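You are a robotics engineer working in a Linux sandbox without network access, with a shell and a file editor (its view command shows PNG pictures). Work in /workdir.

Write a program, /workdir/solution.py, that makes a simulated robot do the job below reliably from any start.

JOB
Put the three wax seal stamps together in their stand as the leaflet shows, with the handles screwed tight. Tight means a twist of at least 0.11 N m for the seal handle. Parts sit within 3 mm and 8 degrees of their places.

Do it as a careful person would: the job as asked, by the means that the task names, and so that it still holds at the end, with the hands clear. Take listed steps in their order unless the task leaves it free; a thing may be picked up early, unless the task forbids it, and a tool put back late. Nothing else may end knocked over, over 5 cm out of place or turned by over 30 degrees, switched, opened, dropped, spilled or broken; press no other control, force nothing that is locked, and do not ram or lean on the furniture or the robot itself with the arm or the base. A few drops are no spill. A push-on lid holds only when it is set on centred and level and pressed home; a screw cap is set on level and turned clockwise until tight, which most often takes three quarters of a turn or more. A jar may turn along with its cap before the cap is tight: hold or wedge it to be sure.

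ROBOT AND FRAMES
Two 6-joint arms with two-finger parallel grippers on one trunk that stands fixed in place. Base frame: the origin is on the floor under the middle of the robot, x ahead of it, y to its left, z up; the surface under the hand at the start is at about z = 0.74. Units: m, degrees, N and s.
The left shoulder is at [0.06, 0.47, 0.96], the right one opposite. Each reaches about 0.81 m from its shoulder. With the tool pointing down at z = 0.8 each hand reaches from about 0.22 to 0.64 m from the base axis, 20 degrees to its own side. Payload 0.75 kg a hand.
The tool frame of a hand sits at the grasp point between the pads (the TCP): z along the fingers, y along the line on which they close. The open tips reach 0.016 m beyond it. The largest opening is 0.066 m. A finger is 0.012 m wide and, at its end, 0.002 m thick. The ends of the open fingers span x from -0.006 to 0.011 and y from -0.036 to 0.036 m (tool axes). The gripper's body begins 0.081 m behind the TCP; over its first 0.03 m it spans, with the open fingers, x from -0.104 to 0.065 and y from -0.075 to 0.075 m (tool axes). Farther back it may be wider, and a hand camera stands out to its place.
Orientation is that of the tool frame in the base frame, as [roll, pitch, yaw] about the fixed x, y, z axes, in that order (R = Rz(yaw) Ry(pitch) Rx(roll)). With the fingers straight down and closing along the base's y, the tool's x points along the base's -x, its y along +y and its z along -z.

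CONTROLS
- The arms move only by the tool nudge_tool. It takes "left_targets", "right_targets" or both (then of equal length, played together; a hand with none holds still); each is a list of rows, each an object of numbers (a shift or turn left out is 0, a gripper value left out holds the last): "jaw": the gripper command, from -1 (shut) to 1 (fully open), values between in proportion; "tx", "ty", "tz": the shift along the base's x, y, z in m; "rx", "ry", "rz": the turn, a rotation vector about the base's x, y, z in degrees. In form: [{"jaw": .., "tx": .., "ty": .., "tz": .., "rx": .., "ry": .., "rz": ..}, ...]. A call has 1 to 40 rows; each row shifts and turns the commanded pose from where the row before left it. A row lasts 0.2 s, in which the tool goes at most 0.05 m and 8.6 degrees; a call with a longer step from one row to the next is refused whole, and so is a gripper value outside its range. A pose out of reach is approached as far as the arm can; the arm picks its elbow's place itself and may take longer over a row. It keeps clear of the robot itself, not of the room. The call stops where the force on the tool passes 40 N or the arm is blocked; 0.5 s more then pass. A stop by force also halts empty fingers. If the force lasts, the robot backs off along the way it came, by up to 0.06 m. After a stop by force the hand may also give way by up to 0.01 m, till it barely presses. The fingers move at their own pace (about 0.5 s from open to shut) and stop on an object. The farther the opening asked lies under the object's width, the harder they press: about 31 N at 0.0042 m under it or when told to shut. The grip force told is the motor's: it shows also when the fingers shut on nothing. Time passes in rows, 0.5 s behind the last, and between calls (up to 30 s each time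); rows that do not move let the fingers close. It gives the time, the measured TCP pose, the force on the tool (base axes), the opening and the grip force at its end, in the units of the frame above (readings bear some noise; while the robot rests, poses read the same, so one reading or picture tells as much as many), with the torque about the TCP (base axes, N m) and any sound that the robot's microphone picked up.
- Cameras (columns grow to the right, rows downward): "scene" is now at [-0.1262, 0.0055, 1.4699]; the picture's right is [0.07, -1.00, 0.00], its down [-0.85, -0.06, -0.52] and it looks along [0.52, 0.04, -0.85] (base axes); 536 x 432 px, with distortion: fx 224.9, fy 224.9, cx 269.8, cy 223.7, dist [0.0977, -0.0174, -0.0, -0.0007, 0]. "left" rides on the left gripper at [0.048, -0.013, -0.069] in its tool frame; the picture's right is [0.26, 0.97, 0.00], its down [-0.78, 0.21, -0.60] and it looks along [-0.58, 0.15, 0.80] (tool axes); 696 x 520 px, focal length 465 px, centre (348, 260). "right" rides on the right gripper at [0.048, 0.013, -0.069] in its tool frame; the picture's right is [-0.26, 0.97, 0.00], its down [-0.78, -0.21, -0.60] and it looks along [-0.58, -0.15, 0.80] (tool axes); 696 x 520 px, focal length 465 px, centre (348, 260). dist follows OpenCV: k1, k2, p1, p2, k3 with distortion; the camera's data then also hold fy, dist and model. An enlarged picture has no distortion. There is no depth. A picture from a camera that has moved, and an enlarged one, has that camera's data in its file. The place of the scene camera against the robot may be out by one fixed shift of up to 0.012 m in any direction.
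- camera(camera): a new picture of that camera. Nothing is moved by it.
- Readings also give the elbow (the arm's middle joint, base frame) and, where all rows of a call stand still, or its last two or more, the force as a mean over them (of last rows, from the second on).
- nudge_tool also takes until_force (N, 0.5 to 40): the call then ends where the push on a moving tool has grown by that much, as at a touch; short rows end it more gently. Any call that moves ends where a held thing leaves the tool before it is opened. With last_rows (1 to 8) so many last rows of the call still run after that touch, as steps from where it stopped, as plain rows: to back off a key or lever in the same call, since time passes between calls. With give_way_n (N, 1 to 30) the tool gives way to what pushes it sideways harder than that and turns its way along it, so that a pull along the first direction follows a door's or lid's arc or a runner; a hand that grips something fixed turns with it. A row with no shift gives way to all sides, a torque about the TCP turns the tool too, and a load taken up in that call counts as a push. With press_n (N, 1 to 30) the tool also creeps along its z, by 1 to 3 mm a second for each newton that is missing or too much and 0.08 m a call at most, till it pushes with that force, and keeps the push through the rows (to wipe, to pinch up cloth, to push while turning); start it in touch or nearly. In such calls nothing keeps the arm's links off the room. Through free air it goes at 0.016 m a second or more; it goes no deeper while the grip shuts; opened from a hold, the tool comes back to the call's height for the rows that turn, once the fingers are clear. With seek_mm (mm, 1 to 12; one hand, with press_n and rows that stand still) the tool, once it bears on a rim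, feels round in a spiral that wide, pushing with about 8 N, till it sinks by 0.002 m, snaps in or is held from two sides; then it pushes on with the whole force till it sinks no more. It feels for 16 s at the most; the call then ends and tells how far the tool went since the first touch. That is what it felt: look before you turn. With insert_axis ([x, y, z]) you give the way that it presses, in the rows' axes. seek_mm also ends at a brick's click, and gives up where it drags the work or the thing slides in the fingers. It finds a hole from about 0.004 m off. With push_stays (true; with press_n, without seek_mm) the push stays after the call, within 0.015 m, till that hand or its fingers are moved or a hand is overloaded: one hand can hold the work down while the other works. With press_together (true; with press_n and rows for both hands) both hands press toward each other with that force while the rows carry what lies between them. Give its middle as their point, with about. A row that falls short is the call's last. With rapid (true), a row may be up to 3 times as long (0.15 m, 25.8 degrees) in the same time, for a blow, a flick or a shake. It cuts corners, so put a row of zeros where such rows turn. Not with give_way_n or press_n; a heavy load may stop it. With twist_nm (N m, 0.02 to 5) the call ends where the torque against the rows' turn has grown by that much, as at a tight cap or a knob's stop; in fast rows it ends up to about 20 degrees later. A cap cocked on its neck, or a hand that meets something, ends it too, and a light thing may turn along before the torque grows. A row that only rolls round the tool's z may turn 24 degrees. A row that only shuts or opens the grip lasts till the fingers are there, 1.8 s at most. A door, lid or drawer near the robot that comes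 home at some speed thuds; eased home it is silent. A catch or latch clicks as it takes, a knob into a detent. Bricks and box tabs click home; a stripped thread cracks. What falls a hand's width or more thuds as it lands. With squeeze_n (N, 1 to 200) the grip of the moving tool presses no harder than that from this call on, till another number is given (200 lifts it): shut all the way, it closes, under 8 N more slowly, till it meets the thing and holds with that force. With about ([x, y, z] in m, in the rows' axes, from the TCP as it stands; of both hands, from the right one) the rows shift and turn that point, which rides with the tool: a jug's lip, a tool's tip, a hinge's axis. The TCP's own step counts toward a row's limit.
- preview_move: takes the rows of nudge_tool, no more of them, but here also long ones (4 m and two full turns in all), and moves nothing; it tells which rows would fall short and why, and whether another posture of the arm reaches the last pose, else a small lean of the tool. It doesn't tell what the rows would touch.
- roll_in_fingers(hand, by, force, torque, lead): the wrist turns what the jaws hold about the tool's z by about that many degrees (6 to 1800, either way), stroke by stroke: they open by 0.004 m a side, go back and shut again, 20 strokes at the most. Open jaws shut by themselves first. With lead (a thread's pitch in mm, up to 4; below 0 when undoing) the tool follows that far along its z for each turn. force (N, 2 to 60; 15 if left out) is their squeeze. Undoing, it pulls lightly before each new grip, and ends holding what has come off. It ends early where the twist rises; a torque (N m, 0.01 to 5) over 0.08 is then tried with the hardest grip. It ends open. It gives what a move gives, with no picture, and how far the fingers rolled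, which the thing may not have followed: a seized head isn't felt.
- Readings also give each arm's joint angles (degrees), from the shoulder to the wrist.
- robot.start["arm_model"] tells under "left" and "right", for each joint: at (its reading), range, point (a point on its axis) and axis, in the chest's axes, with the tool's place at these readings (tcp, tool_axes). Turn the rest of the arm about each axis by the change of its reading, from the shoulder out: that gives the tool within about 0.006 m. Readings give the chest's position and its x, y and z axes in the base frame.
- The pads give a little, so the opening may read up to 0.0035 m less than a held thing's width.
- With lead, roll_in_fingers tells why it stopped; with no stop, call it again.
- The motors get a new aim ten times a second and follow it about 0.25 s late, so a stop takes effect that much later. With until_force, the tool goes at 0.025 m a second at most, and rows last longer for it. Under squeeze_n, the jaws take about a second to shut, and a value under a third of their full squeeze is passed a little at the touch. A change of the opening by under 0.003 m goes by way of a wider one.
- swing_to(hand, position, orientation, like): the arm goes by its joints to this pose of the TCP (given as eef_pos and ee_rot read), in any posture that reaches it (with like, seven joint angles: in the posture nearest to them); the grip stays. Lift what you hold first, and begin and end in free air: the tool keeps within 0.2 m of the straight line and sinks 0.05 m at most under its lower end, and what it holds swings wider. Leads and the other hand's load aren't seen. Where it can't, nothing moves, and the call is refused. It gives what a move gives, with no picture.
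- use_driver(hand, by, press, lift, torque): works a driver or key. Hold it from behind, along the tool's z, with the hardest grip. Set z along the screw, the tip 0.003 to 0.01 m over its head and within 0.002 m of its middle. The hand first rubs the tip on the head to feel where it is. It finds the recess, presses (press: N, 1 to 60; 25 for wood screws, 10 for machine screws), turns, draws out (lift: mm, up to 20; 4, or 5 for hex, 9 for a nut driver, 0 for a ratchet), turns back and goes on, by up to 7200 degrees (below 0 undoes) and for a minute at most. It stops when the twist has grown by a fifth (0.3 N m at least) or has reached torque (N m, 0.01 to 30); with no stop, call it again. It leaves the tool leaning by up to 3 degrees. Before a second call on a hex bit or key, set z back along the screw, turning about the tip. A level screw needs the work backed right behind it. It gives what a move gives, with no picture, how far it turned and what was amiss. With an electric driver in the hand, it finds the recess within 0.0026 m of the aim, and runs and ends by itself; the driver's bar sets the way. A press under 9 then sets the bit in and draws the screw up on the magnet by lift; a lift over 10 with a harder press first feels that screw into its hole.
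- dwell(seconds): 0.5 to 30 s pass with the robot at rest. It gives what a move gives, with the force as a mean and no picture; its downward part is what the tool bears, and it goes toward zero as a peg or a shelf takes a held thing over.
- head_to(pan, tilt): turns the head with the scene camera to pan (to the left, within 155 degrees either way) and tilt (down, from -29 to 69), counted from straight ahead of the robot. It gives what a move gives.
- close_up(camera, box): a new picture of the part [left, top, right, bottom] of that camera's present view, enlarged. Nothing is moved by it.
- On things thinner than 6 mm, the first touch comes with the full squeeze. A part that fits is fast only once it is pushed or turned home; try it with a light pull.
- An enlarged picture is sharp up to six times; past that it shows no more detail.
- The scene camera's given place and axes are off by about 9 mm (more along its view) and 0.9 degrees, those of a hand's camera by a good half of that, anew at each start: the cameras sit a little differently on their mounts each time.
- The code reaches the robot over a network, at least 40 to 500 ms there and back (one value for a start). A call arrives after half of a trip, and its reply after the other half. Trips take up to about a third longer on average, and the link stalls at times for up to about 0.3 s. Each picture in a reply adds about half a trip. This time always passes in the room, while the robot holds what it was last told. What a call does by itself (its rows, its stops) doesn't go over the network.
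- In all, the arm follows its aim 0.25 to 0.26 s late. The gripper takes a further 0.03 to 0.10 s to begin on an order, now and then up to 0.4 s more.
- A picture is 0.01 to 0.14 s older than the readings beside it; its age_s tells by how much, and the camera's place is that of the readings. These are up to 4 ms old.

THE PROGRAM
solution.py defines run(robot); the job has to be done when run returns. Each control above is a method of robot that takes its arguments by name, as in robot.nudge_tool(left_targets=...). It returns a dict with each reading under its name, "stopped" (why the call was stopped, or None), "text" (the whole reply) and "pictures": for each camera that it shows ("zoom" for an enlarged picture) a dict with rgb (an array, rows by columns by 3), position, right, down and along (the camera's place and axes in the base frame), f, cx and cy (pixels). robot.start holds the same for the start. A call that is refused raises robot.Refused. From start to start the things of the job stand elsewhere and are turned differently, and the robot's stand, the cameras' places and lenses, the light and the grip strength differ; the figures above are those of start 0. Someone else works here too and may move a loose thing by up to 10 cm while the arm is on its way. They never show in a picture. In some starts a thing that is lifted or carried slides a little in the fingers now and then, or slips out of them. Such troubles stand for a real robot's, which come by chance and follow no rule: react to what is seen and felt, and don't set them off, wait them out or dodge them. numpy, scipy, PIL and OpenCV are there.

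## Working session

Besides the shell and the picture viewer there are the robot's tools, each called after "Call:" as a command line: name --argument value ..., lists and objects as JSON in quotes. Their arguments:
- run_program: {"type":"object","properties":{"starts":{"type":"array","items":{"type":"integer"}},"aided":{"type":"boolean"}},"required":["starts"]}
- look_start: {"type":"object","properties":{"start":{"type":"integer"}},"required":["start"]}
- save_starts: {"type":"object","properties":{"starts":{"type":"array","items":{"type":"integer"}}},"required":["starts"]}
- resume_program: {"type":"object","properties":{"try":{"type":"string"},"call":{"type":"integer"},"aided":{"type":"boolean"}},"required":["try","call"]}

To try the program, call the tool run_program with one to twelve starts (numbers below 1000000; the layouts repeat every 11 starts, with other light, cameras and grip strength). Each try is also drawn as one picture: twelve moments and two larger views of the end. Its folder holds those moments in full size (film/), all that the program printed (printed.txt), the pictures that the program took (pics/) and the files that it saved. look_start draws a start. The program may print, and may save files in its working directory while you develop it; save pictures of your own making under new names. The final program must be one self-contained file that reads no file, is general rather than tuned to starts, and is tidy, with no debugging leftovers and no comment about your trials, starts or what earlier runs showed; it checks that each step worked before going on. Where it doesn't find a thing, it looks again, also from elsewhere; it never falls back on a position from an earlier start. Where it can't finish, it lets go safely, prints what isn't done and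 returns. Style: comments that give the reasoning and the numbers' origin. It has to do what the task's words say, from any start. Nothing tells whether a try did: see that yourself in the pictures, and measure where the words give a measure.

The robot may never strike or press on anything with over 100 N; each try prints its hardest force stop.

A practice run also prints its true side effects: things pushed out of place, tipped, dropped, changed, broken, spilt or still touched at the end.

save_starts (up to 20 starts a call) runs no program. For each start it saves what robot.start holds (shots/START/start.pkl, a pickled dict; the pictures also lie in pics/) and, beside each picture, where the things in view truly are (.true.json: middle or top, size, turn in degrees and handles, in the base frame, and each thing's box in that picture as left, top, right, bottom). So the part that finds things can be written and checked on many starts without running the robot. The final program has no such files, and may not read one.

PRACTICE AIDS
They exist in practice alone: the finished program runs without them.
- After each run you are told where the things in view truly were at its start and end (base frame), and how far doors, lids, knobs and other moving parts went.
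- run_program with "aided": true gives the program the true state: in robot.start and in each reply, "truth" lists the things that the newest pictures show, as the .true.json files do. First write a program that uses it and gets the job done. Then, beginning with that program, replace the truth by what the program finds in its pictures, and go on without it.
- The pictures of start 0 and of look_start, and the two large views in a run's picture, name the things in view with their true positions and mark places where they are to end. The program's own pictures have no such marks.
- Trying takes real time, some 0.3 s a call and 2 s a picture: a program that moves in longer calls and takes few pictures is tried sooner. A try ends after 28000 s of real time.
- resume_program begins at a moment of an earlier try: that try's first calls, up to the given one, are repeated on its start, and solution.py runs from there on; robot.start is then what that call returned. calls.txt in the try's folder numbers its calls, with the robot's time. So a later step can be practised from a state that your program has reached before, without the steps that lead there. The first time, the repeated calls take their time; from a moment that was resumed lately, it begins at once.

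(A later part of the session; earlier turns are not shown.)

```bash
cd /workdir; cat src/a_geom.py src/b_view.py
```

```text
import itertools

import cv2
import numpy as np
from scipy.spatial.transform import Rotation

MM = 0.001
DEG = np.pi / 180
UP = np.array([0.0, 0.0, 1.0])


# ---------------------------------------------------------------- poses (4x4 matrices)

def rot(vector):
    """Rotation matrix of a rotation vector (radians)."""
    return cv2.Rodrigues(np.asarray(vector, float))[0]


def rotvec(R):
    return Rotation.from_matrix(R[:3, :3]).as_rotvec()


def rx(a):
    c, s = np.cos(a), np.sin(a)
    return np.array([[1, 0, 0], [0, c, -s], [0, s, c]])


def ry(a):
    c, s = np.cos(a), np.sin(a)
    return np.array([[c, 0, s], [0, 1, 0], [-s, 0, c]])


def rz(a):
    c, s = np.cos(a), np.sin(a)
    return np.array([[c, -s, 0], [s, c, 0], [0, 0, 1]])


def pose(R=np.eye(3), p=(0, 0, 0)):
    T = np.eye(4)
    T[:3, :3], T[:3, 3] = R, p
    return T


def inv(T):
    return pose(T[:3, :3].T, -T[:3, :3].T @ T[:3, 3])


def apply(T, points):
    return np.asarray(points) @ T[:3, :3].T + T[:3, 3]


def shifted(T, d):
    return pose(T[:3, :3], T[:3, 3] + d)


def nudged(T, d):
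    """T shifted by d[:3] and turned about its own origin by d[3:], both in the outer frame."""
    return pose(rot(d[3:]) @ T[:3, :3], T[:3, 3] + d[:3])


def change(T, T0):
    """The d for which nudged(T0, d) is T."""
    return np.r_[T[:3, 3] - T0[:3, 3], rotvec(T[:3, :3] @ T0[:3, :3].T)]


def wrap(a, period=2 * np.pi):
    return (a + period / 2) % period - period / 2


def unit(v):
    return v / (np.linalg.norm(v, axis=-1, keepdims=True) + 1e-12)


def norm(v):
    return float(np.linalg.norm(v))


def heading(v):
    return float(np.arctan2(v[1], v[0]))


def lean_of(T):
    """Angle between a pose's z axis and the vertical."""
    return float(np.arccos(np.clip(T[2, 2], -1, 1)))


# ---------------------------------------------------------------- shapes

def circle(radius, n=32):
    a = 2 * np.pi * np.arange(n) / n
    return radius * np.c_[np.cos(a), np.sin(a)]


def rectangle(length, width):
    return np.array([[1, -1], [1, 1], [-1, 1], [-1, -1]]) * [length / 2, width / 2]


def ring(polygon, z):
    return np.c_[polygon, np.full(len(polygon), z)]


class Shape:
    """A body made of convex blocks, with lines drawn on them; it tells which edges an eye sees."""

    def __init__(self):
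        self.points = np.zeros((0, 3))
        self.planes = np.zeros((0, 4))      # outward normal and offset of each face
        self.edges = np.zeros((0, 4), int)  # two points, two faces
        self.crease = np.zeros(0, bool)     # seen also where it isn't on the outline
        self.owner = np.zeros(0, int)       # the block that an edge belongs to
        self.mouth = np.zeros(0, int)       # the pocket that it lies in, or -1
        self.blocks, self.mouths = [], []

    def _add(self, points, edges, crease, mouth=-1):
        edges = np.array(edges) + [len(self.points), len(self.points), 0, 0]
        self.points = np.vstack([self.points, points])
        self.edges = np.vstack([self.edges, edges])
        self.crease = np.r_[self.crease, crease].astype(bool)
        self.owner = np.r_[self.owner, np.full(len(edges), len(self.blocks) - 1)]
        self.mouth = np.r_[self.mouth, np.full(len(edges), mouth)]

    def block(self, rings, creases=True):
        """Adds the convex skin over rings of equally many points, given counter-clockwise from below up."""
        rings = np.array(rings)
        m, n = rings.shape[:2]
        after = np.roll(rings, -1, axis=1)
        normals = unit(np.cross(after[1:] - rings[:-1], rings[1:] - after[:-1])).reshape(-1, 3)
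        ends = [sign * unit(np.cross(rings[k], after[k]).sum(0)) for k, sign in ((0, -1), (-1, 1))]
        normals = np.vstack([normals, ends])
        offsets = np.sum(normals * np.vstack([rings[:-1].reshape(-1, 3), rings[0, 0], rings[-1, 0]]), 1)
        first, bottom, top = len(self.planes), (m - 1) * n, (m - 1) * n + 1
        edges = []
        for k, i in itertools.product(range(m), range(n)):
            edges.append((k * n + i, k * n + (i + 1) % n,
                          (k - 1) * n + i if k else bottom, k * n + i if k < m - 1 else top))
            if k < m - 1:
                edges.append((k * n + i, (k + 1) * n + i, k * n + (i - 1) % n, k * n + i))
        edges = np.array(edges)
        sharp = np.sum(normals[edges[:, 2]] * normals[edges[:, 3]], 1) < np.cos(40 * DEG)
        self.planes = np.vstack([self.planes, np.c_[normals, offsets]])
        self.blocks.append((slice(first, len(self.planes)), slice(len(self.points), len(self.points) + m * n)))
        self._add(rings.reshape(-1, 3), edges + [0, 0, first, first], sharp & creases)
        return self

    def turned(self, profile, creases=True):
        """Adds a round block from (radius, height) pairs in mm."""
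        return self.block([ring(circle(r * MM), z * MM) for r, z in profile], creases)

    def _face(self, normal):
        faces = self.blocks[-1][0]
        return faces.start + int(np.argmax(self.planes[faces, :3] @ normal))

    def mark(self, loop, normal):
        """Draws a closed line on the last block's face with that normal."""
        n, face = len(loop), self._face(normal)
        self._add(loop, [(i, (i + 1) % n, face, face) for i in range(n)], np.ones(n))
        return self

    def sink(self, mouth, throat, floor):
        """Sinks a pocket into the last block's top. Its lead-in is shaded almost like the top, so the
        mouth counts as an edge only where it hides what lies behind."""
        n, top, first = len(mouth), self._face(UP), len(self.planes)
        for upper, lower in ((mouth, throat), (throat, floor)):
            normals = unit(np.cross(np.roll(upper, -1, 0) - upper, lower - upper))
            self.planes = np.vstack([self.planes, np.c_[normals, np.sum(normals * upper, 1)]])
        self.mouths.append((mouth, throat))
        i = np.arange(n)
        lead, wall, line = first + i, first + n + i, np.c_[i, (i + 1) % n]
        self._add(mouth, np.c_[line, np.full(n, top), lead], np.zeros(n))
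        self._add(throat, np.c_[line, lead, lead], np.ones(n), len(self.mouths) - 1)
        self._add(floor, np.c_[line, wall, wall], np.ones(n), len(self.mouths) - 1)
        return self

    def hides(self, points, eye, owner=None):
        """Which of the points lie behind a block, other than their own, as seen from the eye."""
        hidden = np.zeros(len(points), bool)
        for k, (faces, _) in enumerate(self.blocks):
            normals, offsets = self.planes[faces, :3], self.planes[faces, 3]
            here = points @ normals.T - offsets + 0.05 * MM
            there = normals @ eye - offsets
            cross = here / np.where(np.abs(here - there) < 1e-12, 1e-12, here - there)
            enter = np.where(here > 0, np.where(there > 0, 2.0, cross), 0.0).max(1)
            leave = np.where((here <= 0) & (there > 0), cross, 1.0).min(1)
            hidden |= (enter < leave) & (True if owner is None else owner != k)
        return hidden

    def seen_edges(self, eye, step):
        """Points about every `step` along the edges in sight: edge numbers and fractions along them."""
        front = self.planes[:, :3] @ eye > self.planes[:, 3]
        a, b = front[self.edges[:, 2]], front[self.edges[:, 3]]
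        ids = np.flatnonzero((a != b) | (a & self.crease))
        start, end = self.points[self.edges[ids, 0]], self.points[self.edges[ids, 1]]
        length = np.linalg.norm(np.cross(end - start, unit(start - eye)), axis=1) + 1e-9
        total = np.cumsum(length)
        s = np.arange(step / 2, total[-1], step)
        k = np.searchsorted(total, s)
        ids, along = ids[k], 1 - (total[k] - s) / length[k]
        points = start[k] + along[:, None] * (end[k] - start[k])
        keep = ~self.hides(points, eye, self.owner[ids])
        for number, rims in enumerate(self.mouths):
            i = np.flatnonzero(self.mouth[ids] == number)
            for rim in rims:
                t = (rim[0, 2] - points[i, 2]) / (eye[2] - points[i, 2])
                at = (points[i] + t[:, None] * (eye - points[i]))[:, None, :2] - rim[:, :2]
                side = (np.roll(rim, -1, 0) - rim)[:, :2]
                keep[i] &= (side[:, 0] * at[..., 1] - side[:, 1] * at[..., 0] > -1e-9).all(1)
        return ids[keep], along[keep]

    def on_edges(self, ids, along):
        """The points and directions that seen_edges names."""
        start, end = self.points[self.edges[ids, 0]], self.points[self.edges[ids, 1]]
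        return start + along[:, None] * (end - start), unit(end - start)


# ---------------------------------------------------------------- fitting shapes to pictures

class View:
    """One picture with its colour gradients. Poses that it is given are in the camera's frame."""

    def __init__(self, picture):
        self.rgb = np.ascontiguousarray(picture["rgb"][..., :3])
        self.height, self.width = self.rgb.shape[:2]
        self.f = picture["f"]
        self.centre = np.array([picture["cx"], picture["cy"]]) - 0.5   # to array indices
        axes = np.array([picture["right"], picture["down"], picture["along"]]).T
        self.told = pose(Rotation.from_matrix(axes).as_matrix(), picture["position"])
        # Logarithms make an edge on the dark stand count like one on the bright board. The two
        # colour channels are blind to shadows, so they weigh more.
        r, g, b = np.moveaxis(np.log(self.rgb.astype(np.float32) + 24), 2, 0)
        self.tone = np.dstack([cv2.GaussianBlur((r + 2 * g + b) / 4, (0, 0), 1.0),
                               cv2.GaussianBlur(1.5 * (r - g), (0, 0), 1.4),
                               cv2.GaussianBlur(1.2 * ((r + g) / 2 - b), (0, 0), 1.4)])
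        self.gx = cv2.Scharr(self.tone, -1, 1, 0) / 32
        self.gy = cv2.Scharr(self.tone, -1, 0, 1) / 32
        # An edge has to stand out from the grain, which the median gradient measures.
        grain = np.median(np.sqrt((self.gx[::4, ::4] ** 2 + self.gy[::4, ::4] ** 2).sum(2)))
        self.faint = max(0.008, 2.0 * float(grain))
        self.free = np.ones((self.height, self.width), np.uint8)
        self.free[:2] = self.free[-2:] = self.free[:, :2] = self.free[:, -2:] = 0
        if "covered" in picture:
            self.free &= cv2.erode(picture["covered"].astype(np.uint8), np.ones((7, 7)))
        self._maps = {}

    def tint(self, name):
        """From 0 to 1, how surely each pixel has that colour. Wood stays under 0.5 and 0.6 in the two
        colour channels, and a colour cast moves them by about 0.1."""
        red, yellow = self.tone[..., 1], self.tone[..., 2]
        excess = {"red": red - 0.55, "teal": -red - 0.25, "gold": np.minimum(yellow - 0.6, 0.9 - red)}[name]
        return np.clip(excess / 0.25, 0, 1)

    def roundness(self, radius):
        """High where edges of all directions lie within that radius, as at a small round thing."""
        xx, xy, yy = (self.gx ** 2).sum(2), (self.gx * self.gy).sum(2), (self.gy ** 2).sum(2)
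        xx, xy, yy = (cv2.GaussianBlur(m / (xx + yy + (2 * self.faint) ** 2), (0, 0), 0.7 * radius) for m in (xx, xy, yy))
        return (xx + yy) / 2 - np.hypot((xx - yy) / 2, xy)

    def project(self, points):
        return self.centre + self.f * points[..., :2] / np.maximum(points[..., 2:], 1e-3)

    def ray(self, pixel):
        return unit(np.r_[(np.asarray(pixel) - self.centre) / self.f, 1])

    def silhouette(self, shape, T, grow=0):
        mask = np.zeros((self.height, self.width), np.uint8)
        for _, points in shape.blocks:
            points = apply(T, shape.points[points])
            if points[:, 2].min() > 2 * MM:
                hull = cv2.convexHull(np.clip(self.project(points), -3e4, 3e4).astype(np.float32))
                cv2.fillConvexPoly(mask, np.round(hull * 4).astype(np.int32), 1, shift=2)
        if grow:
            kernel = cv2.getStructuringElement(cv2.MORPH_ELLIPSE, (2 * abs(grow) + 1,) * 2)
            mask = (cv2.dilate if grow > 0 else cv2.erode)(mask, kernel)
        return mask > 0

    def is_free(self, pixels):
        u, v = np.round(pixels).astype(int).T
        inside = (u >= 0) & (u < self.width) & (v >= 0) & (v < self.height)
        return inside & (self.free[v.clip(0, self.height - 1), u.clip(0, self.width - 1)] > 0)

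    def outline(self, shape, T, others=(), spacing=3.0, clip=True):
        """The shape's edges in sight: points in space, pixels, and the edges' normals in the picture."""
        eye = inv(T)[:3, 3]
        ids, along = shape.seen_edges(eye, spacing * max(norm(eye), 0.08) / self.f)
        points, tangents = shape.on_edges(ids, along)
        points, tangents = apply(T, points), tangents @ T[:3, :3].T
        pixels = self.project(points)
        keep = np.flatnonzero((points[:, 2] > 0.015) & (self.is_free(pixels) if clip else True))
        for other, where in others:
            back = inv(where)
            keep = keep[~other.hides(apply(back, points[keep]), back[:3, 3])]
        points, pixels = points[keep], pixels[keep]
        way = unit(self.project(points + 1e-4 * tangents[keep]) - pixels)
        self.sampled = ids[keep], along[keep]
        return points, pixels, np.c_[way[:, 1], -way[:, 0]]

    def find_edges(self, pixels, normals, reach):
        """Along each normal: the offsets tried, and the strength (0 to 1) of the edges found at them."""
        s = np.arange(-np.ceil(reach) - 1, np.ceil(reach) + 1.1, 0.5 if reach < 6 else 1.0)
        at = (pixels[:, None] + s[:, None] * normals[:, None]).astype(np.float32)
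        gx, gy = (cv2.remap(g, at, None, cv2.INTER_LINEAR) for g in (self.gx, self.gy))
        nx, ny = normals[:, 0, None, None], normals[:, 1, None, None]
        across = np.linalg.norm(nx * gx + ny * gy, axis=2)
        clean = np.maximum(across - 1.5 * np.linalg.norm(ny * gx - nx * gy, axis=2), 0)[:, 1:-1]
        before, here, after = across[:, :-2], across[:, 1:-1], across[:, 2:]
        peak = (here > before) & (here >= after) & (cv2.remap(self.free, at, None, cv2.INTER_NEAREST)[:, 1:-1] > 0)
        bend = np.minimum(before - 2 * here + after, -1e-9)
        offsets = s[1:-1] + (s[1] - s[0]) * np.clip(0.5 * (before - after) / bend, -0.5, 0.5)
        return offsets, np.where(peak, clean ** 2 / (clean ** 2 + self.faint ** 2) * (1 + clean / (clean + 0.05)) / 2, 0)

    def match(self, pixels, normals, reach):
        """For each point the offset of its likeliest edge, and a weight that fades with that offset."""
        offsets, strength = self.find_edges(pixels, normals, 2 * reach)
        worth = strength * np.exp(-0.5 * (offsets / reach) ** 2)
        best = np.arange(len(pixels)), worth.argmax(1)
        return offsets[best], worth[best]

    def jacobian(self, points, normals, origin):
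        """Pixels that edge points move along their normals, by shift and by turn about the origin."""
        z = points[:, 2:]
        by_shift = self.f / z * np.c_[normals, -np.sum(normals * points[:, :2], 1, keepdims=True) / z]
        return np.c_[by_shift, np.cross(points - origin, by_shift)]

    def edge_maps(self, blur):
        """For twelve directions, how well each pixel passes for an edge with that normal."""
        if blur not in self._maps:
            xx, xy, yy = (self.gx ** 2).sum(2), (self.gx * self.gy).sum(2), (self.gy ** 2).sum(2)
            kernel = cv2.getStructuringElement(cv2.MORPH_ELLIPSE, (2 * blur + 1,) * 2)
            maps = []
            for a in np.arange(12) * np.pi / 12:
                across = np.maximum(np.cos(a) ** 2 * xx + np.sin(2 * a) * xy + np.sin(a) ** 2 * yy, 0)
                clean = np.maximum(np.sqrt(across) - 1.5 * np.sqrt(np.maximum(xx + yy - across, 0)), 0)
                clean = (clean ** 2 / (clean ** 2 + (1.5 * self.faint) ** 2)).astype(np.float32)
                wide = (cv2.dilate(clean, kernel) + cv2.GaussianBlur(clean, (0, 0), 0.7)) / 2
                maps.append(np.where(self.free > 0, 255 * wide, UNSEEN).astype(np.uint8))
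            self._maps[blur] = np.pad(maps, ((0, 0), (BORDER, BORDER), (BORDER, BORDER)), constant_values=UNSEEN)
        return self._maps[blur]

    def slide(self, shape, T, reach, others=(), blur=2, most=160):
        """Slides the shape's outline over the picture by up to `reach` pixels: best score, and its pose."""
        points, pixels, normals = self.outline(shape, T, others, clip=False)
        reach = int(min(reach, BORDER // 2))
        near = (np.abs(pixels - [self.width / 2, self.height / 2])
                < np.array([self.width, self.height]) / 2 + reach - 2).all(1)
        if near.sum() < 8:
            return 0.0, T
        take = np.flatnonzero(near)
        take = take[np.linspace(0, len(take) - 1, min(most, len(take))).astype(int)]
        maps = self.edge_maps(blur)
        bins = np.round(np.arctan2(normals[take, 1], normals[take, 0]) * 12 / np.pi).astype(int) % 12
        total = np.zeros((2 * reach + 1,) * 2, np.float32)
        for k, (u, v) in zip(bins, np.round(pixels[take]).astype(int) + BORDER - reach):
            total += maps[k, v:v + 2 * reach + 1, u:u + 2 * reach + 1]
        _, score, _, best = cv2.minMaxLoc(total)
        middle = pixels[take].mean(0)
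        swing = rot(np.cross(self.ray(middle), self.ray(middle + best - reach)))
        return score / 255 / len(take), pose(swing) @ T


UNSEEN = 40   # of 255, what a hidden stretch of outline scores: about as much as chance gives one in sight
BORDER = 240  # pixels round the edge maps, for outlines that slide out of the picture


def stitched(pictures):
    """One picture out of enlarged ones that a camera took from one place."""
    f = max(p["f"] for p in pictures)
    corners = np.array([(np.array([(0, 0), p["rgb"].shape[1::-1]]) - (p["cx"], p["cy"])) * f / p["f"] for p in pictures])
    centre = -corners.min((0, 1))
    size = tuple(np.ceil(corners.max((0, 1)) + centre).astype(int).tolist())
    total = 0
    for picture, (u, v) in zip(pictures, corners[:, 0] + centre):
        scale = f / picture["f"]
        inward = [np.minimum(np.arange(n), np.arange(n)[::-1]) for n in picture["rgb"].shape[:2]]
        weight = np.minimum.outer(*inward).astype(np.float32)[..., None]   # fades the seams
        warp = np.array([[scale, 0, u + (scale - 1) / 2], [0, scale, v + (scale - 1) / 2]])
        total = total + cv2.warpAffine(np.dstack([picture["rgb"][..., :3] * weight, weight]), warp, size)
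    rgb = (total[..., :3] / np.maximum(total[..., 3:], 1e-6)).round().astype(np.uint8)
    return dict(pictures[0], rgb=rgb, covered=total[..., 3] > 0, f=f, cx=centre[0], cy=centre[1])


class Fit:
    """A shape's pose as fitted to edges, with what the edges tell of it and how many were found."""

    def __init__(self, T, information, support, count):
        self.T, self.information, self.support, self.count = T, information, support, count
        self.surprise = 0.0   # squared distance from the expected pose, in standard deviations


def fit_pose(sights, T, prior, reaches=(6, 4, 3, 2, 1.5, 1.2, 1.2), others=(), expected=None):
    """Pulls shapes that share one pose onto the edges of views from one place; `sights` pairs them.

    `prior` is the information (6x6) that holds the pose near `expected`; `reaches` are in pixels.
    """
    expected = T if expected is None else expected
    information, support, count = np.zeros((6, 6)), 0.0, 0
    for reach in reaches:
        rows = []
        for view, shape in sights:
            points, pixels, normals = view.outline(shape, T, others)
            if len(points) >= 8:
                offsets, weights = view.match(pixels, normals, reach)
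                # Neighbouring points err alike, and bevels blur an edge by about 0.1 mm: a point
                # is worth much less than its own sharpness suggests.
                error = np.hypot(0.35, 0.1 * MM * view.f / points[:, 2]) * 4 * max(1, reach / 2)
                rows.append(np.c_[view.jacobian(points, normals, T[:3, 3]), offsets, weights, error])
        if not rows:
            return Fit(T, np.zeros((6, 6)), 0.0, 0)
        rows = np.vstack(rows)
        J, offsets, weights, error = rows[:, :6], rows[:, 6], rows[:, 7], rows[:, 8]
        step = np.zeros(6)
        for _ in range(3):
            w = weights / error ** 2 / (1 + ((offsets - J @ step) / (0.6 * reach)) ** 2)
            information = J.T @ (w[:, None] * J)
            step = np.linalg.solve(information + prior, J.T @ (w * offsets) - prior @ change(T, expected))
        T = nudged(T, step)
        support, count = float(np.mean(weights)), len(weights)
    return Fit(T, information, support, count)


def spread(shift, turn):
    """Information of a pose known to within that shift and turn."""
    return np.diag(1 / np.r_[np.broadcast_to(shift, 3), np.broadcast_to(turn, 3)] ** 2)
```

```bash
cd /workdir; cat src/c_things.py src/d_belief.py
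```

```text
# ---------------------------------------------------------------- the things of the job
# Sizes are in mm, measured in enlarged pictures. Each thing's frame stands in the middle of its
# underside, z up its axis. The stand's x points away from its label, that is, away from the robot.

TABLE = 0.74
BOARD_TOP, STAND_TOP, POCKET_FLOOR = 9 * MM, 22 * MM, 16 * MM
BOSS, STUD = 21 * MM, 42 * MM   # heights on a die: where the collar comes to rest, and the stud's tip
COLLAR_LENGTH = 13 * MM


def hexagon(across_flats):
    return circle(across_flats / np.sqrt(3), 6) @ rz(np.pi / 2)[:2, :2].T


def grown(polygon, by):
    side = unit(np.roll(polygon, -1, 0) - polygon)
    after = np.c_[side[:, 1], -side[:, 0]]
    before = np.roll(after, 1, 0)
    return polygon + by * (after + before) / (1 + np.sum(after * before, 1))[:, None]


def slab(length, width, low, high, rounding=0, at=(0, 0)):
    """An obstacle: an upright prism with rounded corners, as its middle, half sizes and corner radius."""
    return np.array([*at, (low + high) / 2, length / 2, width / 2, (high - low) / 2, rounding]) * MM


def post(radius, low, high, at=(0, 0)):
    return slab(2 * radius, 2 * radius, low, high, radius, at)


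class Kind:
    """How a thing looks, what room it takes, how it can come to rest, and where it is gripped.

    `rests` pairs each way of lying on a level surface with the turn after which it looks the same.
    Parts are gripped on a round stretch, `grip` up their axis, where they are `width` thick.
    """

    def __init__(self, name, shape, solids, rests=((np.eye(3), 0),), tint=None, period=0, grip=0, width=0):
        self.name, self.shape, self.solids, self.tint = name, shape, np.array(solids), tint
        self.period, self.grip, self.width = period, grip * MM, width * MM
        self.middle = (shape.points.min(0) + shape.points.max(0)) / 2
        self.rests = [(self.resting(R), repeat) for R, repeat in rests]

    def resting(self, R):
        """Its pose when turned by R, with its middle over the origin and its lowest point at height 0."""
        return pose(R, np.r_[-(R @ self.middle)[:2], -(self.shape.points @ R[2]).min()])


def die_kind(name, outline, period, base):
    shape = (Shape().block([ring(outline * MM, z * MM) for z in (0.2, 11.8)])
             .turned([(8, 11.8), (8, 20.9)]).turned([(4, 20.9), (4, 40.3), (3.1, 42)]))
    # It may stand, lean on an edge, or lie on a face (90 degrees) or on the stud's tip (about 106).
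    ways = [(22, side) for side in range(0, period, min(45, period // 2))] + [(98, side) for side in range(0, period, 90)]
    rests = [(np.eye(3), period * DEG)] + [(ry(tilt * DEG) @ rz(side * DEG), 360 * DEG) for tilt, side in ways]
    kind = Kind(f"{name} die", shape, [base, post(8, 12, 21), post(4, 21, 42)], rests, "gold", period * DEG, 32, 8)
    kind.outline = outline * MM
    return kind


def handle_kind(colour, tint):
    profile = [(8.75, 0), (8.75, 10.5), (7.3, 20), (13.75, 42), (13.75, 63), (13.2, 65), (8.4, 69.5), (4.6, 72)]
    shape = Shape().turned(profile[:3]).mark(ring(circle(4.3 * MM), 0), -UP).turned(profile[2:], creases=False)
    return Kind(f"{colour} handle", shape, [post(9, 0, 28), post(13.75, 28, 72)],
                [(np.eye(3), 0), (ry(86 * DEG), 360 * DEG)], tint, 0, 50, 27.5)


def collar_kind():
    hole = circle(4.5 * MM)
    shape = Shape().turned([(9, 0), (9, 13)]).mark(ring(hole, COLLAR_LENGTH), UP).mark(ring(hole, 0), -UP)
    return Kind("collar", shape, [post(9, 0, 13)], [(np.eye(3), 0), (ry(90 * DEG), 180 * DEG)], None, 0, 10.3, 18)


# The leaflet's three stamps, from left to right: the pocket's place along the stand, the die and the handle.
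STAMPS = [(60 * MM, die_kind("square", rectangle(24, 24), 90, slab(24, 24, 0, 12)), handle_kind("red", "red")),
          (0.0, die_kind("hexagonal", hexagon(25.6), 60, post(14.8, 0, 12)), handle_kind("teal", "teal")),
          (-60 * MM, die_kind("oblong", rectangle(19, 34), 180, slab(19, 34, 0, 12)), handle_kind("yellow", "gold"))]


def stand_kind():
    # The rounded top edges show 0.9 mm below the top. A pocket is 0.6 mm wider all round than its
    # die, and has a lead-in of 1.6 mm.
    shape = Shape().block([ring(rectangle(64, 196) * MM, z * MM) for z in (0, 21.1)])
    for y, die, _ in STAMPS:
        wall = grown(die.outline, 0.6 * MM) + [0, y]
        shape.sink(ring(grown(wall, 1.6 * MM), 21.9 * MM), ring(wall, 20.3 * MM), ring(wall, POCKET_FLOOR))
    label = np.array([[-32.2, y, z] for y, z in ((40.1, 7.8), (-40.1, 7.8), (-40.1, 19), (40.1, 19))])
    shape.mark(label * MM, np.array([-1, 0, 0]))
    return Kind("stand", shape, [slab(64, 196, 0, 22), slab(82, 214, 0, 8)])   # the second is the corner blocks


def board_kind():
    pegs = [(35, 225), (5, 165), (-55, 165), (60, -165), (-20, -225), (-55, -165)]
    shape = Shape().block([ring(rectangle(200, 530) * MM, z) for z in (0, BOARD_TOP)])
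    return Kind("board", shape, [slab(200, 530, 0, 9)] + [post(3.5, 9, 17, peg) for peg in pegs])


def leaflet_kind():
    shape = Shape().block([ring(rectangle(1, 420) * MM, z * MM) for z in (0, 306)])
    frame = np.array([(-0.6, y, z) for y, z in ((202, 8), (-202, 8), (-202, 280), (202, 280))])
    shape.mark(frame * MM, np.array([-1, 0, 0]))
    return Kind("leaflet", shape, [slab(4, 420, 0, 306)], [(ry(29.5 * DEG), 0)])


STAND, BOARD, LEAFLET, COLLAR = stand_kind(), board_kind(), leaflet_kind(), collar_kind()
BOARD_FROM_STAND = pose(p=(-25 * MM, 0, -BOARD_TOP))


# ---------------------------------------------------------------- the hand, in the tool frame

FINGERTIP = 16.8 * MM


def finger_shape(opening):
    """Both fingers, as far back as the hand's camera sees them."""
    shape = Shape()
    for side in (1, -1):
        rings = []
        for z, (x0, x1), (y0, y1) in ((-25 * MM, (-16.6, 16.4), (4.06, 20.4)), (FINGERTIP, (-1.7, 8.3), (0, 1.6))):
            corners = np.array([(x1, y0), (x1, y1), (x0, y1), (x0, y0)]) * MM + [0, opening / 2]
            rings.append(ring((corners * [1, side])[::side], z))
        shape.block(rings)
    real = (shape.points[shape.edges[:, :2], 2] > 0).any(1)   # the cut at the back is no edge
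    shape.edges, shape.crease, shape.owner, shape.mouth = (
        a[real] for a in (shape.edges, shape.crease, shape.owner, shape.mouth))
    return shape


def finger_mask(opening):
    """Both fingers at full length and a little too large, to keep their edges out of other things' fits."""
    sections = np.array([(-60, -30, 30, 4, 34), (-25, -18, 18, 3.3, 21.5), (17.6, -2.5, 9.1, -0.5, 2.4)]) * MM
    shape = Shape()
    for side in (1, -1):
        rings = [ring(((np.array([(x1, y0), (x1, y1), (x0, y1), (x0, y0)]) + [0, opening / 2]) * [1, side])[::side], z)
                 for z, x0, x1, y0, y1 in sections]
        shape.block(rings[:2]).block(rings[1:])
    return shape


# ---------------------------------------------------------------- what is known, and how well

def covariance(shift, turn, axes=np.eye(3), about=np.zeros(3)):
    """Of a pose that may be off by so much along and round those axes, which meet at `about` from its origin."""
    A = np.zeros((6, 6))
    A[:3, :3] = axes * np.broadcast_to(shift, 3)
    A[3:, 3:] = axes * np.broadcast_to(turn, 3)
    A[:3, 3:] = np.cross(about, A[3:, 3:].T).T
    return A @ A.T


class Belief:
    """A Kalman filter over named vectors and poses: the robot's own errors and the things' places.

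    Every sighting ties a camera to a thing, so the arms get calibrated while they work.
    """

    def __init__(self):
        self.value, self.rows, self.P = {}, {}, np.zeros((0, 0))

    def put(self, key, value, doubt):
        """Sets an unknown and its covariance, forgetting what was known of it."""
        if key not in self.rows:
            self.rows[key] = slice(len(self.P), len(self.P) + len(doubt))
            self.P = np.pad(self.P, (0, len(doubt)))
        self.value[key] = np.array(value, float)
        self.P[self.rows[key]] = self.P[:, self.rows[key]] = 0
        self.loosen(key, doubt)

    def loosen(self, key, doubt):
        self.P[self.rows[key], self.rows[key]] += doubt

    def fade(self, key, keep, doubt):
        """Lets a passing error decay towards zero and be replaced by a new one."""
        self.value[key] = keep * self.value[key]
        self.P[self.rows[key]] *= keep
        self.P[:, self.rows[key]] *= keep
        self.loosen(key, (1 - keep ** 2) * doubt)

    @staticmethod
    def _moved(value, d):
        return nudged(value, d) if value.ndim == 2 else value + d

    def expect(self, relation):
        """For a function from the values to a pose: that pose, its Jacobian and its covariance."""
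        asked = _Asked(self.value)
        T = relation(asked)
        J = np.zeros((6, len(self.P)))
        for key in asked.keys:
            rows = self.rows[key]
            for row, d in enumerate(1e-5 * np.eye(rows.stop - rows.start), rows.start):
                J[:, row] = change(relation({**self.value, key: self._moved(self.value[key], d)}), T) / 1e-5
        return T, J, J @ self.P @ J.T + covariance(0.03 * MM, 0.02 * DEG)

    def learn(self, relation, fit):
        """Takes in a fit that was made with the relation's expectation as its prior."""
        _, J, S = self.expect(relation)
        prior = np.linalg.inv(S)
        gain = self.P @ J.T @ prior
        for _ in range(2):   # twice, as the first errors are too large to be linear
            step = gain @ change(fit.T, relation(self.value))
            self.value = {key: self._moved(value, step[self.rows[key]]) for key, value in self.value.items()}
        self.P -= gain @ (S - np.linalg.inv(prior + fit.information)) @ gain.T
        self.P = (self.P + self.P.T) / 2


class _Asked:
    """Notes which values a relation depends on."""

    def __init__(self, values):
        self.values, self.keys = values, set()

    def __getitem__(self, key):
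        self.keys.add(key)
        return self.values[key]
```

```bash
cd /workdir; cat src/e_arm.py src/f_world.py
```

```text
# ---------------------------------------------------------------- the arms
# Link lengths and joint ranges are those of robot.start["arm_model"]. The joints are counted here as
# azimuth, shoulder, elbow, and the wrist's roll, pitch and roll.

UPPER_ARM, FOREARM, WRIST_TO_TCP = np.hypot(0.3, 0.06), 0.3, 0.1997
CRANK = np.arctan2(0.06, 0.3)
DOWN = np.diag([-1.0, 1.0, -1.0])
OPENING = 66 * MM


def forward(shoulder, q):
    R = rz(q[0])
    wrist = shoulder + R @ (ry(q[1] + CRANK)[:, 2] * UPPER_ARM + ry(q[1] + q[2])[:, 2] * FOREARM)
    R = R @ ry(q[1] + q[2]) @ rz(q[3]) @ ry(q[4]) @ rz(q[5])
    return pose(R, wrist + R[:, 2] * WRIST_TO_TCP)


def inverse(shoulder, T):
    """Joint angles for a tool pose; for one out of reach, those of the stretched arm."""
    wrist = T[:3, 3] - WRIST_TO_TCP * T[:3, 2] - shoulder
    d = min(norm(wrist), UPPER_ARM + FOREARM - 1e-6)
    polar = np.arctan2(np.hypot(*wrist[:2]), wrist[2])
    upper = polar - np.arccos((UPPER_ARM ** 2 + d ** 2 - FOREARM ** 2) / (2 * UPPER_ARM * d))
    fore = polar + np.arccos((FOREARM ** 2 + d ** 2 - UPPER_ARM ** 2) / (2 * FOREARM * d))
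    M = (rz(heading(wrist)) @ ry(fore)).T @ T[:3, :3]
    return np.array([heading(wrist), upper - CRANK, fore - upper + CRANK, np.arctan2(M[1, 2], M[0, 2]),
                     np.arccos(np.clip(M[2, 2], -1, 1)), np.arctan2(M[2, 1], -M[2, 0])])


def leaning(azimuth, lean):
    """Tool axes with the fingers closing level and pointing down and, by `lean`, towards that azimuth."""
    return rz(azimuth) @ ry(-lean) @ DOWN


def line(A, B, step, turn):
    """Poses from A (left out) to B, at most `step` and `turn` apart."""
    d = change(B, A)
    n = int(max(norm(d[:3]) / step, norm(d[3:]) / turn)) + 1
    return [nudged(A, d * k / n) for k in range(1, n + 1)]


class Halted(Exception):
    """A move was cut short: by force, or because the held thing left the fingers."""


class Link:
    """The robot's controls, and its newest readings."""

    def __init__(self, robot):
        self.robot, self.reading = robot, robot.start

    def call(self, name, **arguments):
        reply = getattr(self.robot, name)(**arguments)
        if "left_eef_pos" in reply:
            self.reading = reply
        return reply


class Arm:
    """Moves the true tool, which lies off the read one, against the joints' friction."""

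    # A joint is a spring (N m per radian, from the force readings) with dry friction: it moves only
    # once its aim leads it by the angles of `leads`, and rests wherever the lead lies between them.
    STIFFNESS = np.array([1.6, 2.2, 2.8, 0.7, 0.8, 0.4]) / DEG
    OFFSET = np.diag(np.array([1.0, 1.5, 1.5, 2.5, 2.5, 2.0]) * DEG) ** 2       # between motor and link
    WANDER = np.diag(np.array([0.04, 0.05, 0.08, 0.15, 0.15, 0.15]) * DEG) ** 2  # its part that goes with posture

    def __init__(self, link, belief, name):
        self.link, self.belief, self.name = link, belief, name
        self.sign = 1 if name == "left" else -1
        self.shoulder = (np.round(link.reading["chest position"], 3)
                         + link.robot.start["arm_model"][name]["point"][1])
        self.aim, self.synced, self.load = None, False, None
        self.extra_lead = np.zeros((2, 6))
        self.last_seen = self.q
        belief.put((name, "offset"), np.zeros(6), self.OFFSET)
        belief.put((name, "wander"), np.zeros(6), self.WANDER)

    def reading(self, what):
        return self.link.reading[f"{self.name}_{what}"]

    @property
    def q(self):
        R = Rotation.from_euler("xyz", self.reading("ee_rot"), degrees=True).as_matrix()
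        return inverse(self.shoulder, pose(R, self.reading("eef_pos")))

    @property
    def width(self):
        return self.reading("gripper_width")

    def error(self, values=None):
        values = values or self.belief.value
        return values[self.name, "offset"] + values[self.name, "wander"]

    def pose(self, values=None):
        """Where the tool truly is, as far as is known."""
        return forward(self.shoulder, self.q + self.error(values))

    def jacobian(self, q):
        T = forward(self.shoulder, q)
        return np.array([change(forward(self.shoulder, q + d), T) for d in 1e-5 * np.eye(6)]).T / 1e-5

    def leads(self, q):
        """How far the aim has to lead each joint that is to move backwards, and forwards."""
        out = UPPER_ARM * np.sin(q[1] + CRANK) + FOREARM * np.sin(q[1] + q[2]) - 0.5   # loads the shoulder
        return self.extra_lead + DEG * np.array([[-0.18, -2.8 - 5.4 * out, -0.87, -0.2, -0.3, -0.22],
                                                 [0.18, -0.33 - 1.5 * out, 0.08, 0.2, 0.18, 0.22]])

    def swing(self, T):
        """Goes to a read pose through free air. Rows are steps from the aim, and only this sets it outright."""
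        angles = Rotation.from_matrix(T[:3, :3]).as_euler("xyz", degrees=True).round(1)
        place = T[:3, 3].round(4)
        self.link.call("swing_to", hand=self.name, position=place.tolist(), orientation=angles.tolist())
        self.aim = pose(Rotation.from_euler("xyz", angles, degrees=True).as_matrix(), place)
        self.synced = True

    def go(self, route, rest=2):
        """Follows true joint angles through free air, and learns from how far the joints fell short."""
        move = Move(self).through(route)
        move.wait(rest).run()
        short = move.q - self.q
        for joint in np.flatnonzero((np.abs(move.last_run) > 1 * DEG) & (np.abs(short) < 0.8 * DEG)):
            self.extra_lead[int(move.last_run[joint] > 0), joint] += 0.15 * short[joint]

    def straight(self, A, B, step=0.03, turn=6 * DEG):
        return [inverse(self.shoulder, T) for T in line(A, B, step, turn)]

    def across(self, A, B):
        """A way by the joints, which keeps the wrist bent if it is bent at both ends."""
        a, b = inverse(self.shoulder, A), inverse(self.shoulder, B)
        d = change(B, A)
        n = int(max(norm(d[:3]) / 0.035, norm(d[3:]) / (7 * DEG), np.abs(b - a).max() / (9 * DEG))) + 1
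        return [a + (b - a) * k / n for k in range(1, n + 1)]

    def trim(self, point, goal, within):
        """Brings a point of the tool over a goal. The azimuth and the wrist's pitch do it, since they
        have the least friction; the tool tilts by a third of a degree for each millimetre."""
        for _ in range(4):
            tool = self.pose()
            miss = (goal - apply(tool, point))[:2]
            if norm(miss) < within:
                break
            J = self.jacobian(self.q)
            J = (J[:3] + np.cross(J[3:].T, tool[:3, :3] @ point).T)[:2]
            step = np.zeros(6)
            step[[0, 4]] = np.linalg.solve(J[:, [0, 4]], miss)
            step[np.linalg.norm(J, axis=0) * np.abs(step) < within / 2] = 0
            Move(self).through([self.q + self.error() + step.clip(-2 * DEG, 2 * DEG)]).wait(1).run()
        return norm((goal - apply(self.pose(), point))[:2])


class Move:
    """Collects one arm's rows, with the aim leading each joint by what its friction takes."""

    def __init__(self, arm):
        self.arm, self.rows = arm, []
        self.q, self.push, self.last_run = arm.q, np.zeros(6), np.zeros(6)
        back, ahead = arm.leads(self.q)
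        # 0 where the joint is about to move backwards, 1 where forwards.
        self.taut = np.clip((inverse(arm.shoulder, arm.aim) - self.q - back) / (ahead - back), 0, 1)

    def _aim(self, taut):
        arm = self.arm
        back, ahead = arm.leads(self.q)
        goal = forward(arm.shoulder, self.q + back + taut * (ahead - back) + self.push)
        for T in line(arm.aim, goal, 0.049, 8.55 * DEG):
            d = change(T, arm.aim)
            d = np.r_[d[:3].round(4), (d[3:] / DEG).round(2)]   # as the robot rounds them
            arm.aim = nudged(arm.aim, np.r_[d[:3], d[3:] * DEG])
            self.rows.append(dict(zip(("tx", "ty", "tz", "rx", "ry", "rz"), d.tolist())))

    def _push(self, down):
        return -down * self.arm.jacobian(self.q)[2] / Arm.STIFFNESS if down else np.zeros(6)

    def through(self, route, down=0.0):
        """Goes through true joint angles, a row for each, pressing down with `down` newtons meanwhile."""
        for k, goal in enumerate(route):
            step = goal - self.arm.error() - self.q
            self.last_run = np.where(step * self.last_run < 0, step, self.last_run + step)
            taut = np.clip(self.taut + step / (0.1 * DEG), 0, 1)
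            if k == 0 and abs(taut - self.taut)[1:3].max() > 0.3:
                # Shoulder and elbow first take up their slack, or the other joints would run ahead.
                self._aim(0.15 * self.taut + 0.85 * taut)
            self.q, self.taut = self.q + step, taut
            self.push = self._push(down)
            self._aim(taut)
        return self

    def press(self, down, rows=1):
        """Changes the downward push where the tool stands."""
        first, last = self.push, self._push(down)
        for k in range(1, rows + 1):
            self.push = first + (last - first) * k / rows
            self._aim(self.taut)
        return self

    def open(self, width):
        self.rows.append({"jaw": round(float(np.clip(2 * width / OPENING - 1, -1, 1)), 3)})
        return self

    def shut(self):
        return self.open(0)

    def wait(self, rows):
        self.rows += [{}] * rows
        return self

    def run(self, **options):
        arm = self.arm
        for first in range(0, len(self.rows), 40):
            reply = arm.link.call("nudge_tool", **{f"{arm.name}_targets": self.rows[first:first + 40]}, **options)
            if reply["stopped"]:
                arm.aim, arm.synced = forward(arm.shoulder, arm.q), False
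                raise Halted(reply["stopped"])


# ---------------------------------------------------------------- things and sightings

class Thing:
    """Something whose pose is believed relative to its base: the table, another thing, or an arm."""

    def __init__(self, belief, kind):
        self.belief, self.kind, self.shape = belief, kind, kind.shape
        self.base, self.found = None, False

    def __str__(self):
        return self.kind.name

    def put(self, base, T, doubt):
        self.base, self.found = base, True
        self.belief.put(self, T, doubt)

    @property
    def local(self):
        return self.belief.value[self]

    def pose(self, values=None):
        values = values or self.belief.value
        if self.base is None:
            return shifted(values[self], UP * values["table"])
        return self.base.pose(values) @ values[self]


class Shot:
    """A picture, with its camera's pose as a function of what is believed."""

    def __init__(self, view, camera, arm=None):
        self.view, self.camera, self.arm = view, camera, arm


class World:
    """The robot's cameras and what they have shown."""

    def __init__(self, robot):
        self.link, self.belief = Link(robot), Belief()
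        self.stand, self.board, self.leaflet = (Thing(self.belief, kind) for kind in (STAND, BOARD, LEAFLET))
        self.dies = [Thing(self.belief, die) for _, die, _ in STAMPS]
        self.collars = [Thing(self.belief, COLLAR) for _ in STAMPS]
        self.handles = [Thing(self.belief, handle) for _, _, handle in STAMPS]
        self.parts = self.dies + self.collars + self.handles
        self.arms = [Arm(self.link, self.belief, name) for name in ("left", "right")]
        self.belief.put("table", [TABLE], np.array([[(3 * MM) ** 2]]))
        self.belief.put("scene", np.eye(4), covariance(8 * MM, 0.7 * DEG))
        for arm in self.arms:
            told = View(robot.start["pictures"][arm.name]).told
            arm.told_mount = inv(forward(arm.shoulder, arm.q)) @ told
            self.belief.put((arm.name, "mount"), arm.told_mount, covariance(5 * MM, 0.4 * DEG))

    @property
    def things(self):
        """All whose place is known."""
        return [thing for thing in [self.stand, self.board, self.leaflet] + self.parts if thing.found]

    @property
    def table(self):
        return float(self.belief.value["table"][0])

    def picture(self, camera):
        return View(self.link.call("camera", camera=camera)["pictures"][camera])

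    def overlook(self, points):
        """The scene camera's sharpest view of all these points, from as many enlargements as that takes."""
        whole = self.link.call("camera", camera="scene")["pictures"]["scene"]
        axes = np.array([whole["right"], whole["down"], whole["along"]])
        lens = np.array([[whole["f"], 0, whole["cx"]], [0, whole.get("fy", whole["f"]), whole["cy"]], [0, 0, 1]])
        pixels = cv2.projectPoints((points - whole["position"]) @ axes.T, np.zeros(3), np.zeros(3), lens,
                                   np.array(whole.get("dist", [0] * 5), float))[0][:, 0]
        size = np.array(whole["rgb"].shape[1::-1])
        tile = np.ceil(size / 6)
        low, high = pixels.min(0).clip(0, size), pixels.max(0).clip(0, size)
        counts = np.ceil((high - low) / (tile - 4)).astype(int).clip(1)
        pictures = []
        for k in np.ndindex(*counts):
            corner = ((low + high - tile) / 2 + (k - (counts - 1) / 2) * (tile - 4)).clip(0, size - tile)
            box = np.r_[corner, corner + tile].astype(int).tolist()
            pictures.append(self.link.call("close_up", camera="scene", box=box)["pictures"]["zoom"])
        view = View(stitched(pictures))
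        return Shot(view, lambda values: view.told @ values["scene"])

    def find_mount(self, arm):
        """Finds where the hand's camera truly sits, from its view of the fingers at two openings."""
        sights = []
        for width in (50 * MM, 14 * MM):
            Move(arm).open(width).run()
            sights.append((self.picture(arm.name), finger_shape(arm.width)))

        def relation(values):
            return inv(values[arm.name, "mount"])

        T, _, S = self.belief.expect(relation)
        view, shape = sights[0]
        found = max((view.slide(shape, shifted(T, UP * depth * MM), 90, blur=6) for depth in range(-12, 13, 4)),
                    key=lambda found: found[0])[1]
        fit = fit_pose(sights, pose(T[:3, :3], found[:3, 3]), np.linalg.inv(S), (16, 12, 8, 6, 4, 3, 2, 1.5, 1.5),
                       expected=T)
        if fit.support > 0.4:
            self.belief.learn(relation, fit)
        return fit.support > 0.4

    def shoot(self, arm):
        """A picture from a hand's camera."""
        view = self.picture(arm.name)
        q = inverse(arm.shoulder, view.told @ inv(arm.told_mount))
        # The arm's error is taken to change once its joints have gone some 20 degrees, or 5 at the shoulder.
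        gone = norm((q - arm.last_seen) / np.array([10, 10, 20, 40, 20, 40]) / DEG)
        self.belief.fade((arm.name, "wander"), np.exp(-0.03 - gone), arm.WANDER)
        arm.last_seen = q
        return Shot(view, lambda v: forward(arm.shoulder, q + arm.error(v)) @ v[arm.name, "mount"], arm)

    def relation(self, shot, thing):
        if shot.arm is not None and thing.base is shot.arm:
            return lambda values: inv(values[shot.arm.name, "mount"]) @ values[thing]
        return lambda values: inv(shot.camera(values)) @ thing.pose(values)

    def in_front(self, shot, thing):
        """The shapes that may hide some of the thing, with their poses in the camera's frame."""
        values, view = self.belief.value, shot.view
        pixels = view.project(apply(self.relation(shot, thing)(values), thing.shape.points))
        low, high = pixels.min(0), pixels.max(0)
        others = []
        for other in self.things:
            if other is not thing and other is not self.leaflet:
                T = self.relation(shot, other)(values)
                points = apply(T, other.shape.points)
                pixels = view.project(points)
                if points[:, 2].max() > 0 and (pixels.max(0) > low).all() and (pixels.min(0) < high).all():
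                    others.append((other.shape, T))
        if shot.arm is not None:
            others.append((finger_mask(shot.arm.width), inv(values[shot.arm.name, "mount"])))
        return others

    def fit(self, shot, thing, tries=16):
        """Fits the thing to the shot, searching as widely as its place is in doubt. Nothing is learned yet."""
        T, _, S = self.belief.expect(self.relation(shot, thing))
        view, others, prior = shot.view, self.in_front(shot, thing), np.linalg.inv(S)
        points = view.outline(thing.shape, T, others, spacing=8)[0]
        if len(points) < 6:
            return Fit(T, np.zeros((6, 6)), 0.0, 0)
        middle = points.mean(0)
        H = view.jacobian(np.array([middle, middle]), np.eye(2), T[:3, 3])
        doubt = np.sqrt(np.linalg.eigvalsh(H @ S @ H.T)[-1])   # in pixels
        starts = [T]
        if doubt > 2 and tries:
            # Poses are drawn that differ in all but their place in the picture, which the slide finds.
            gain = S @ H.T @ np.linalg.inv(H @ S @ H.T + 0.01 * np.eye(2))
            draws = np.random.default_rng(0).standard_normal((tries, 6)) @ np.linalg.cholesky(S).T
            found = []
            for d in np.vstack([np.zeros(6), draws]):
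                d = d - gain @ H @ d
                score, slid = view.slide(thing.shape, nudged(T, d), 3.5 * doubt + 3, others, blur=3)
                on_thing = apply(inv(T), middle)
                shift = view.project(apply(slid, on_thing)) - view.project(middle)
                found.append((score, nudged(T, d + gain @ shift), slid, on_thing))
            for _, start, slid, on_thing in sorted(found, key=lambda f: -f[0])[:3]:
                here = apply(start, on_thing)
                starts.append(shifted(start, unit(apply(slid, on_thing)) * norm(here) - here))
        fits = [fit_pose([(view, thing.shape)], start, prior, others=others, expected=T) for start in starts]
        for fit in fits:
            fit.surprise = float(change(fit.T, T) @ prior @ change(fit.T, T))
        return max(fits, key=lambda fit: fit.support - 0.002 * fit.surprise)

    def see(self, shot, thing, least=0.3, tries=16):
        """Learns from the shot where the thing is; False if it doesn't show it where it may be."""
        fit = self.fit(shot, thing, tries)
        if fit.support < least or fit.count < 20:
            return False
        self.belief.learn(self.relation(shot, thing), fit)
        return True
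```

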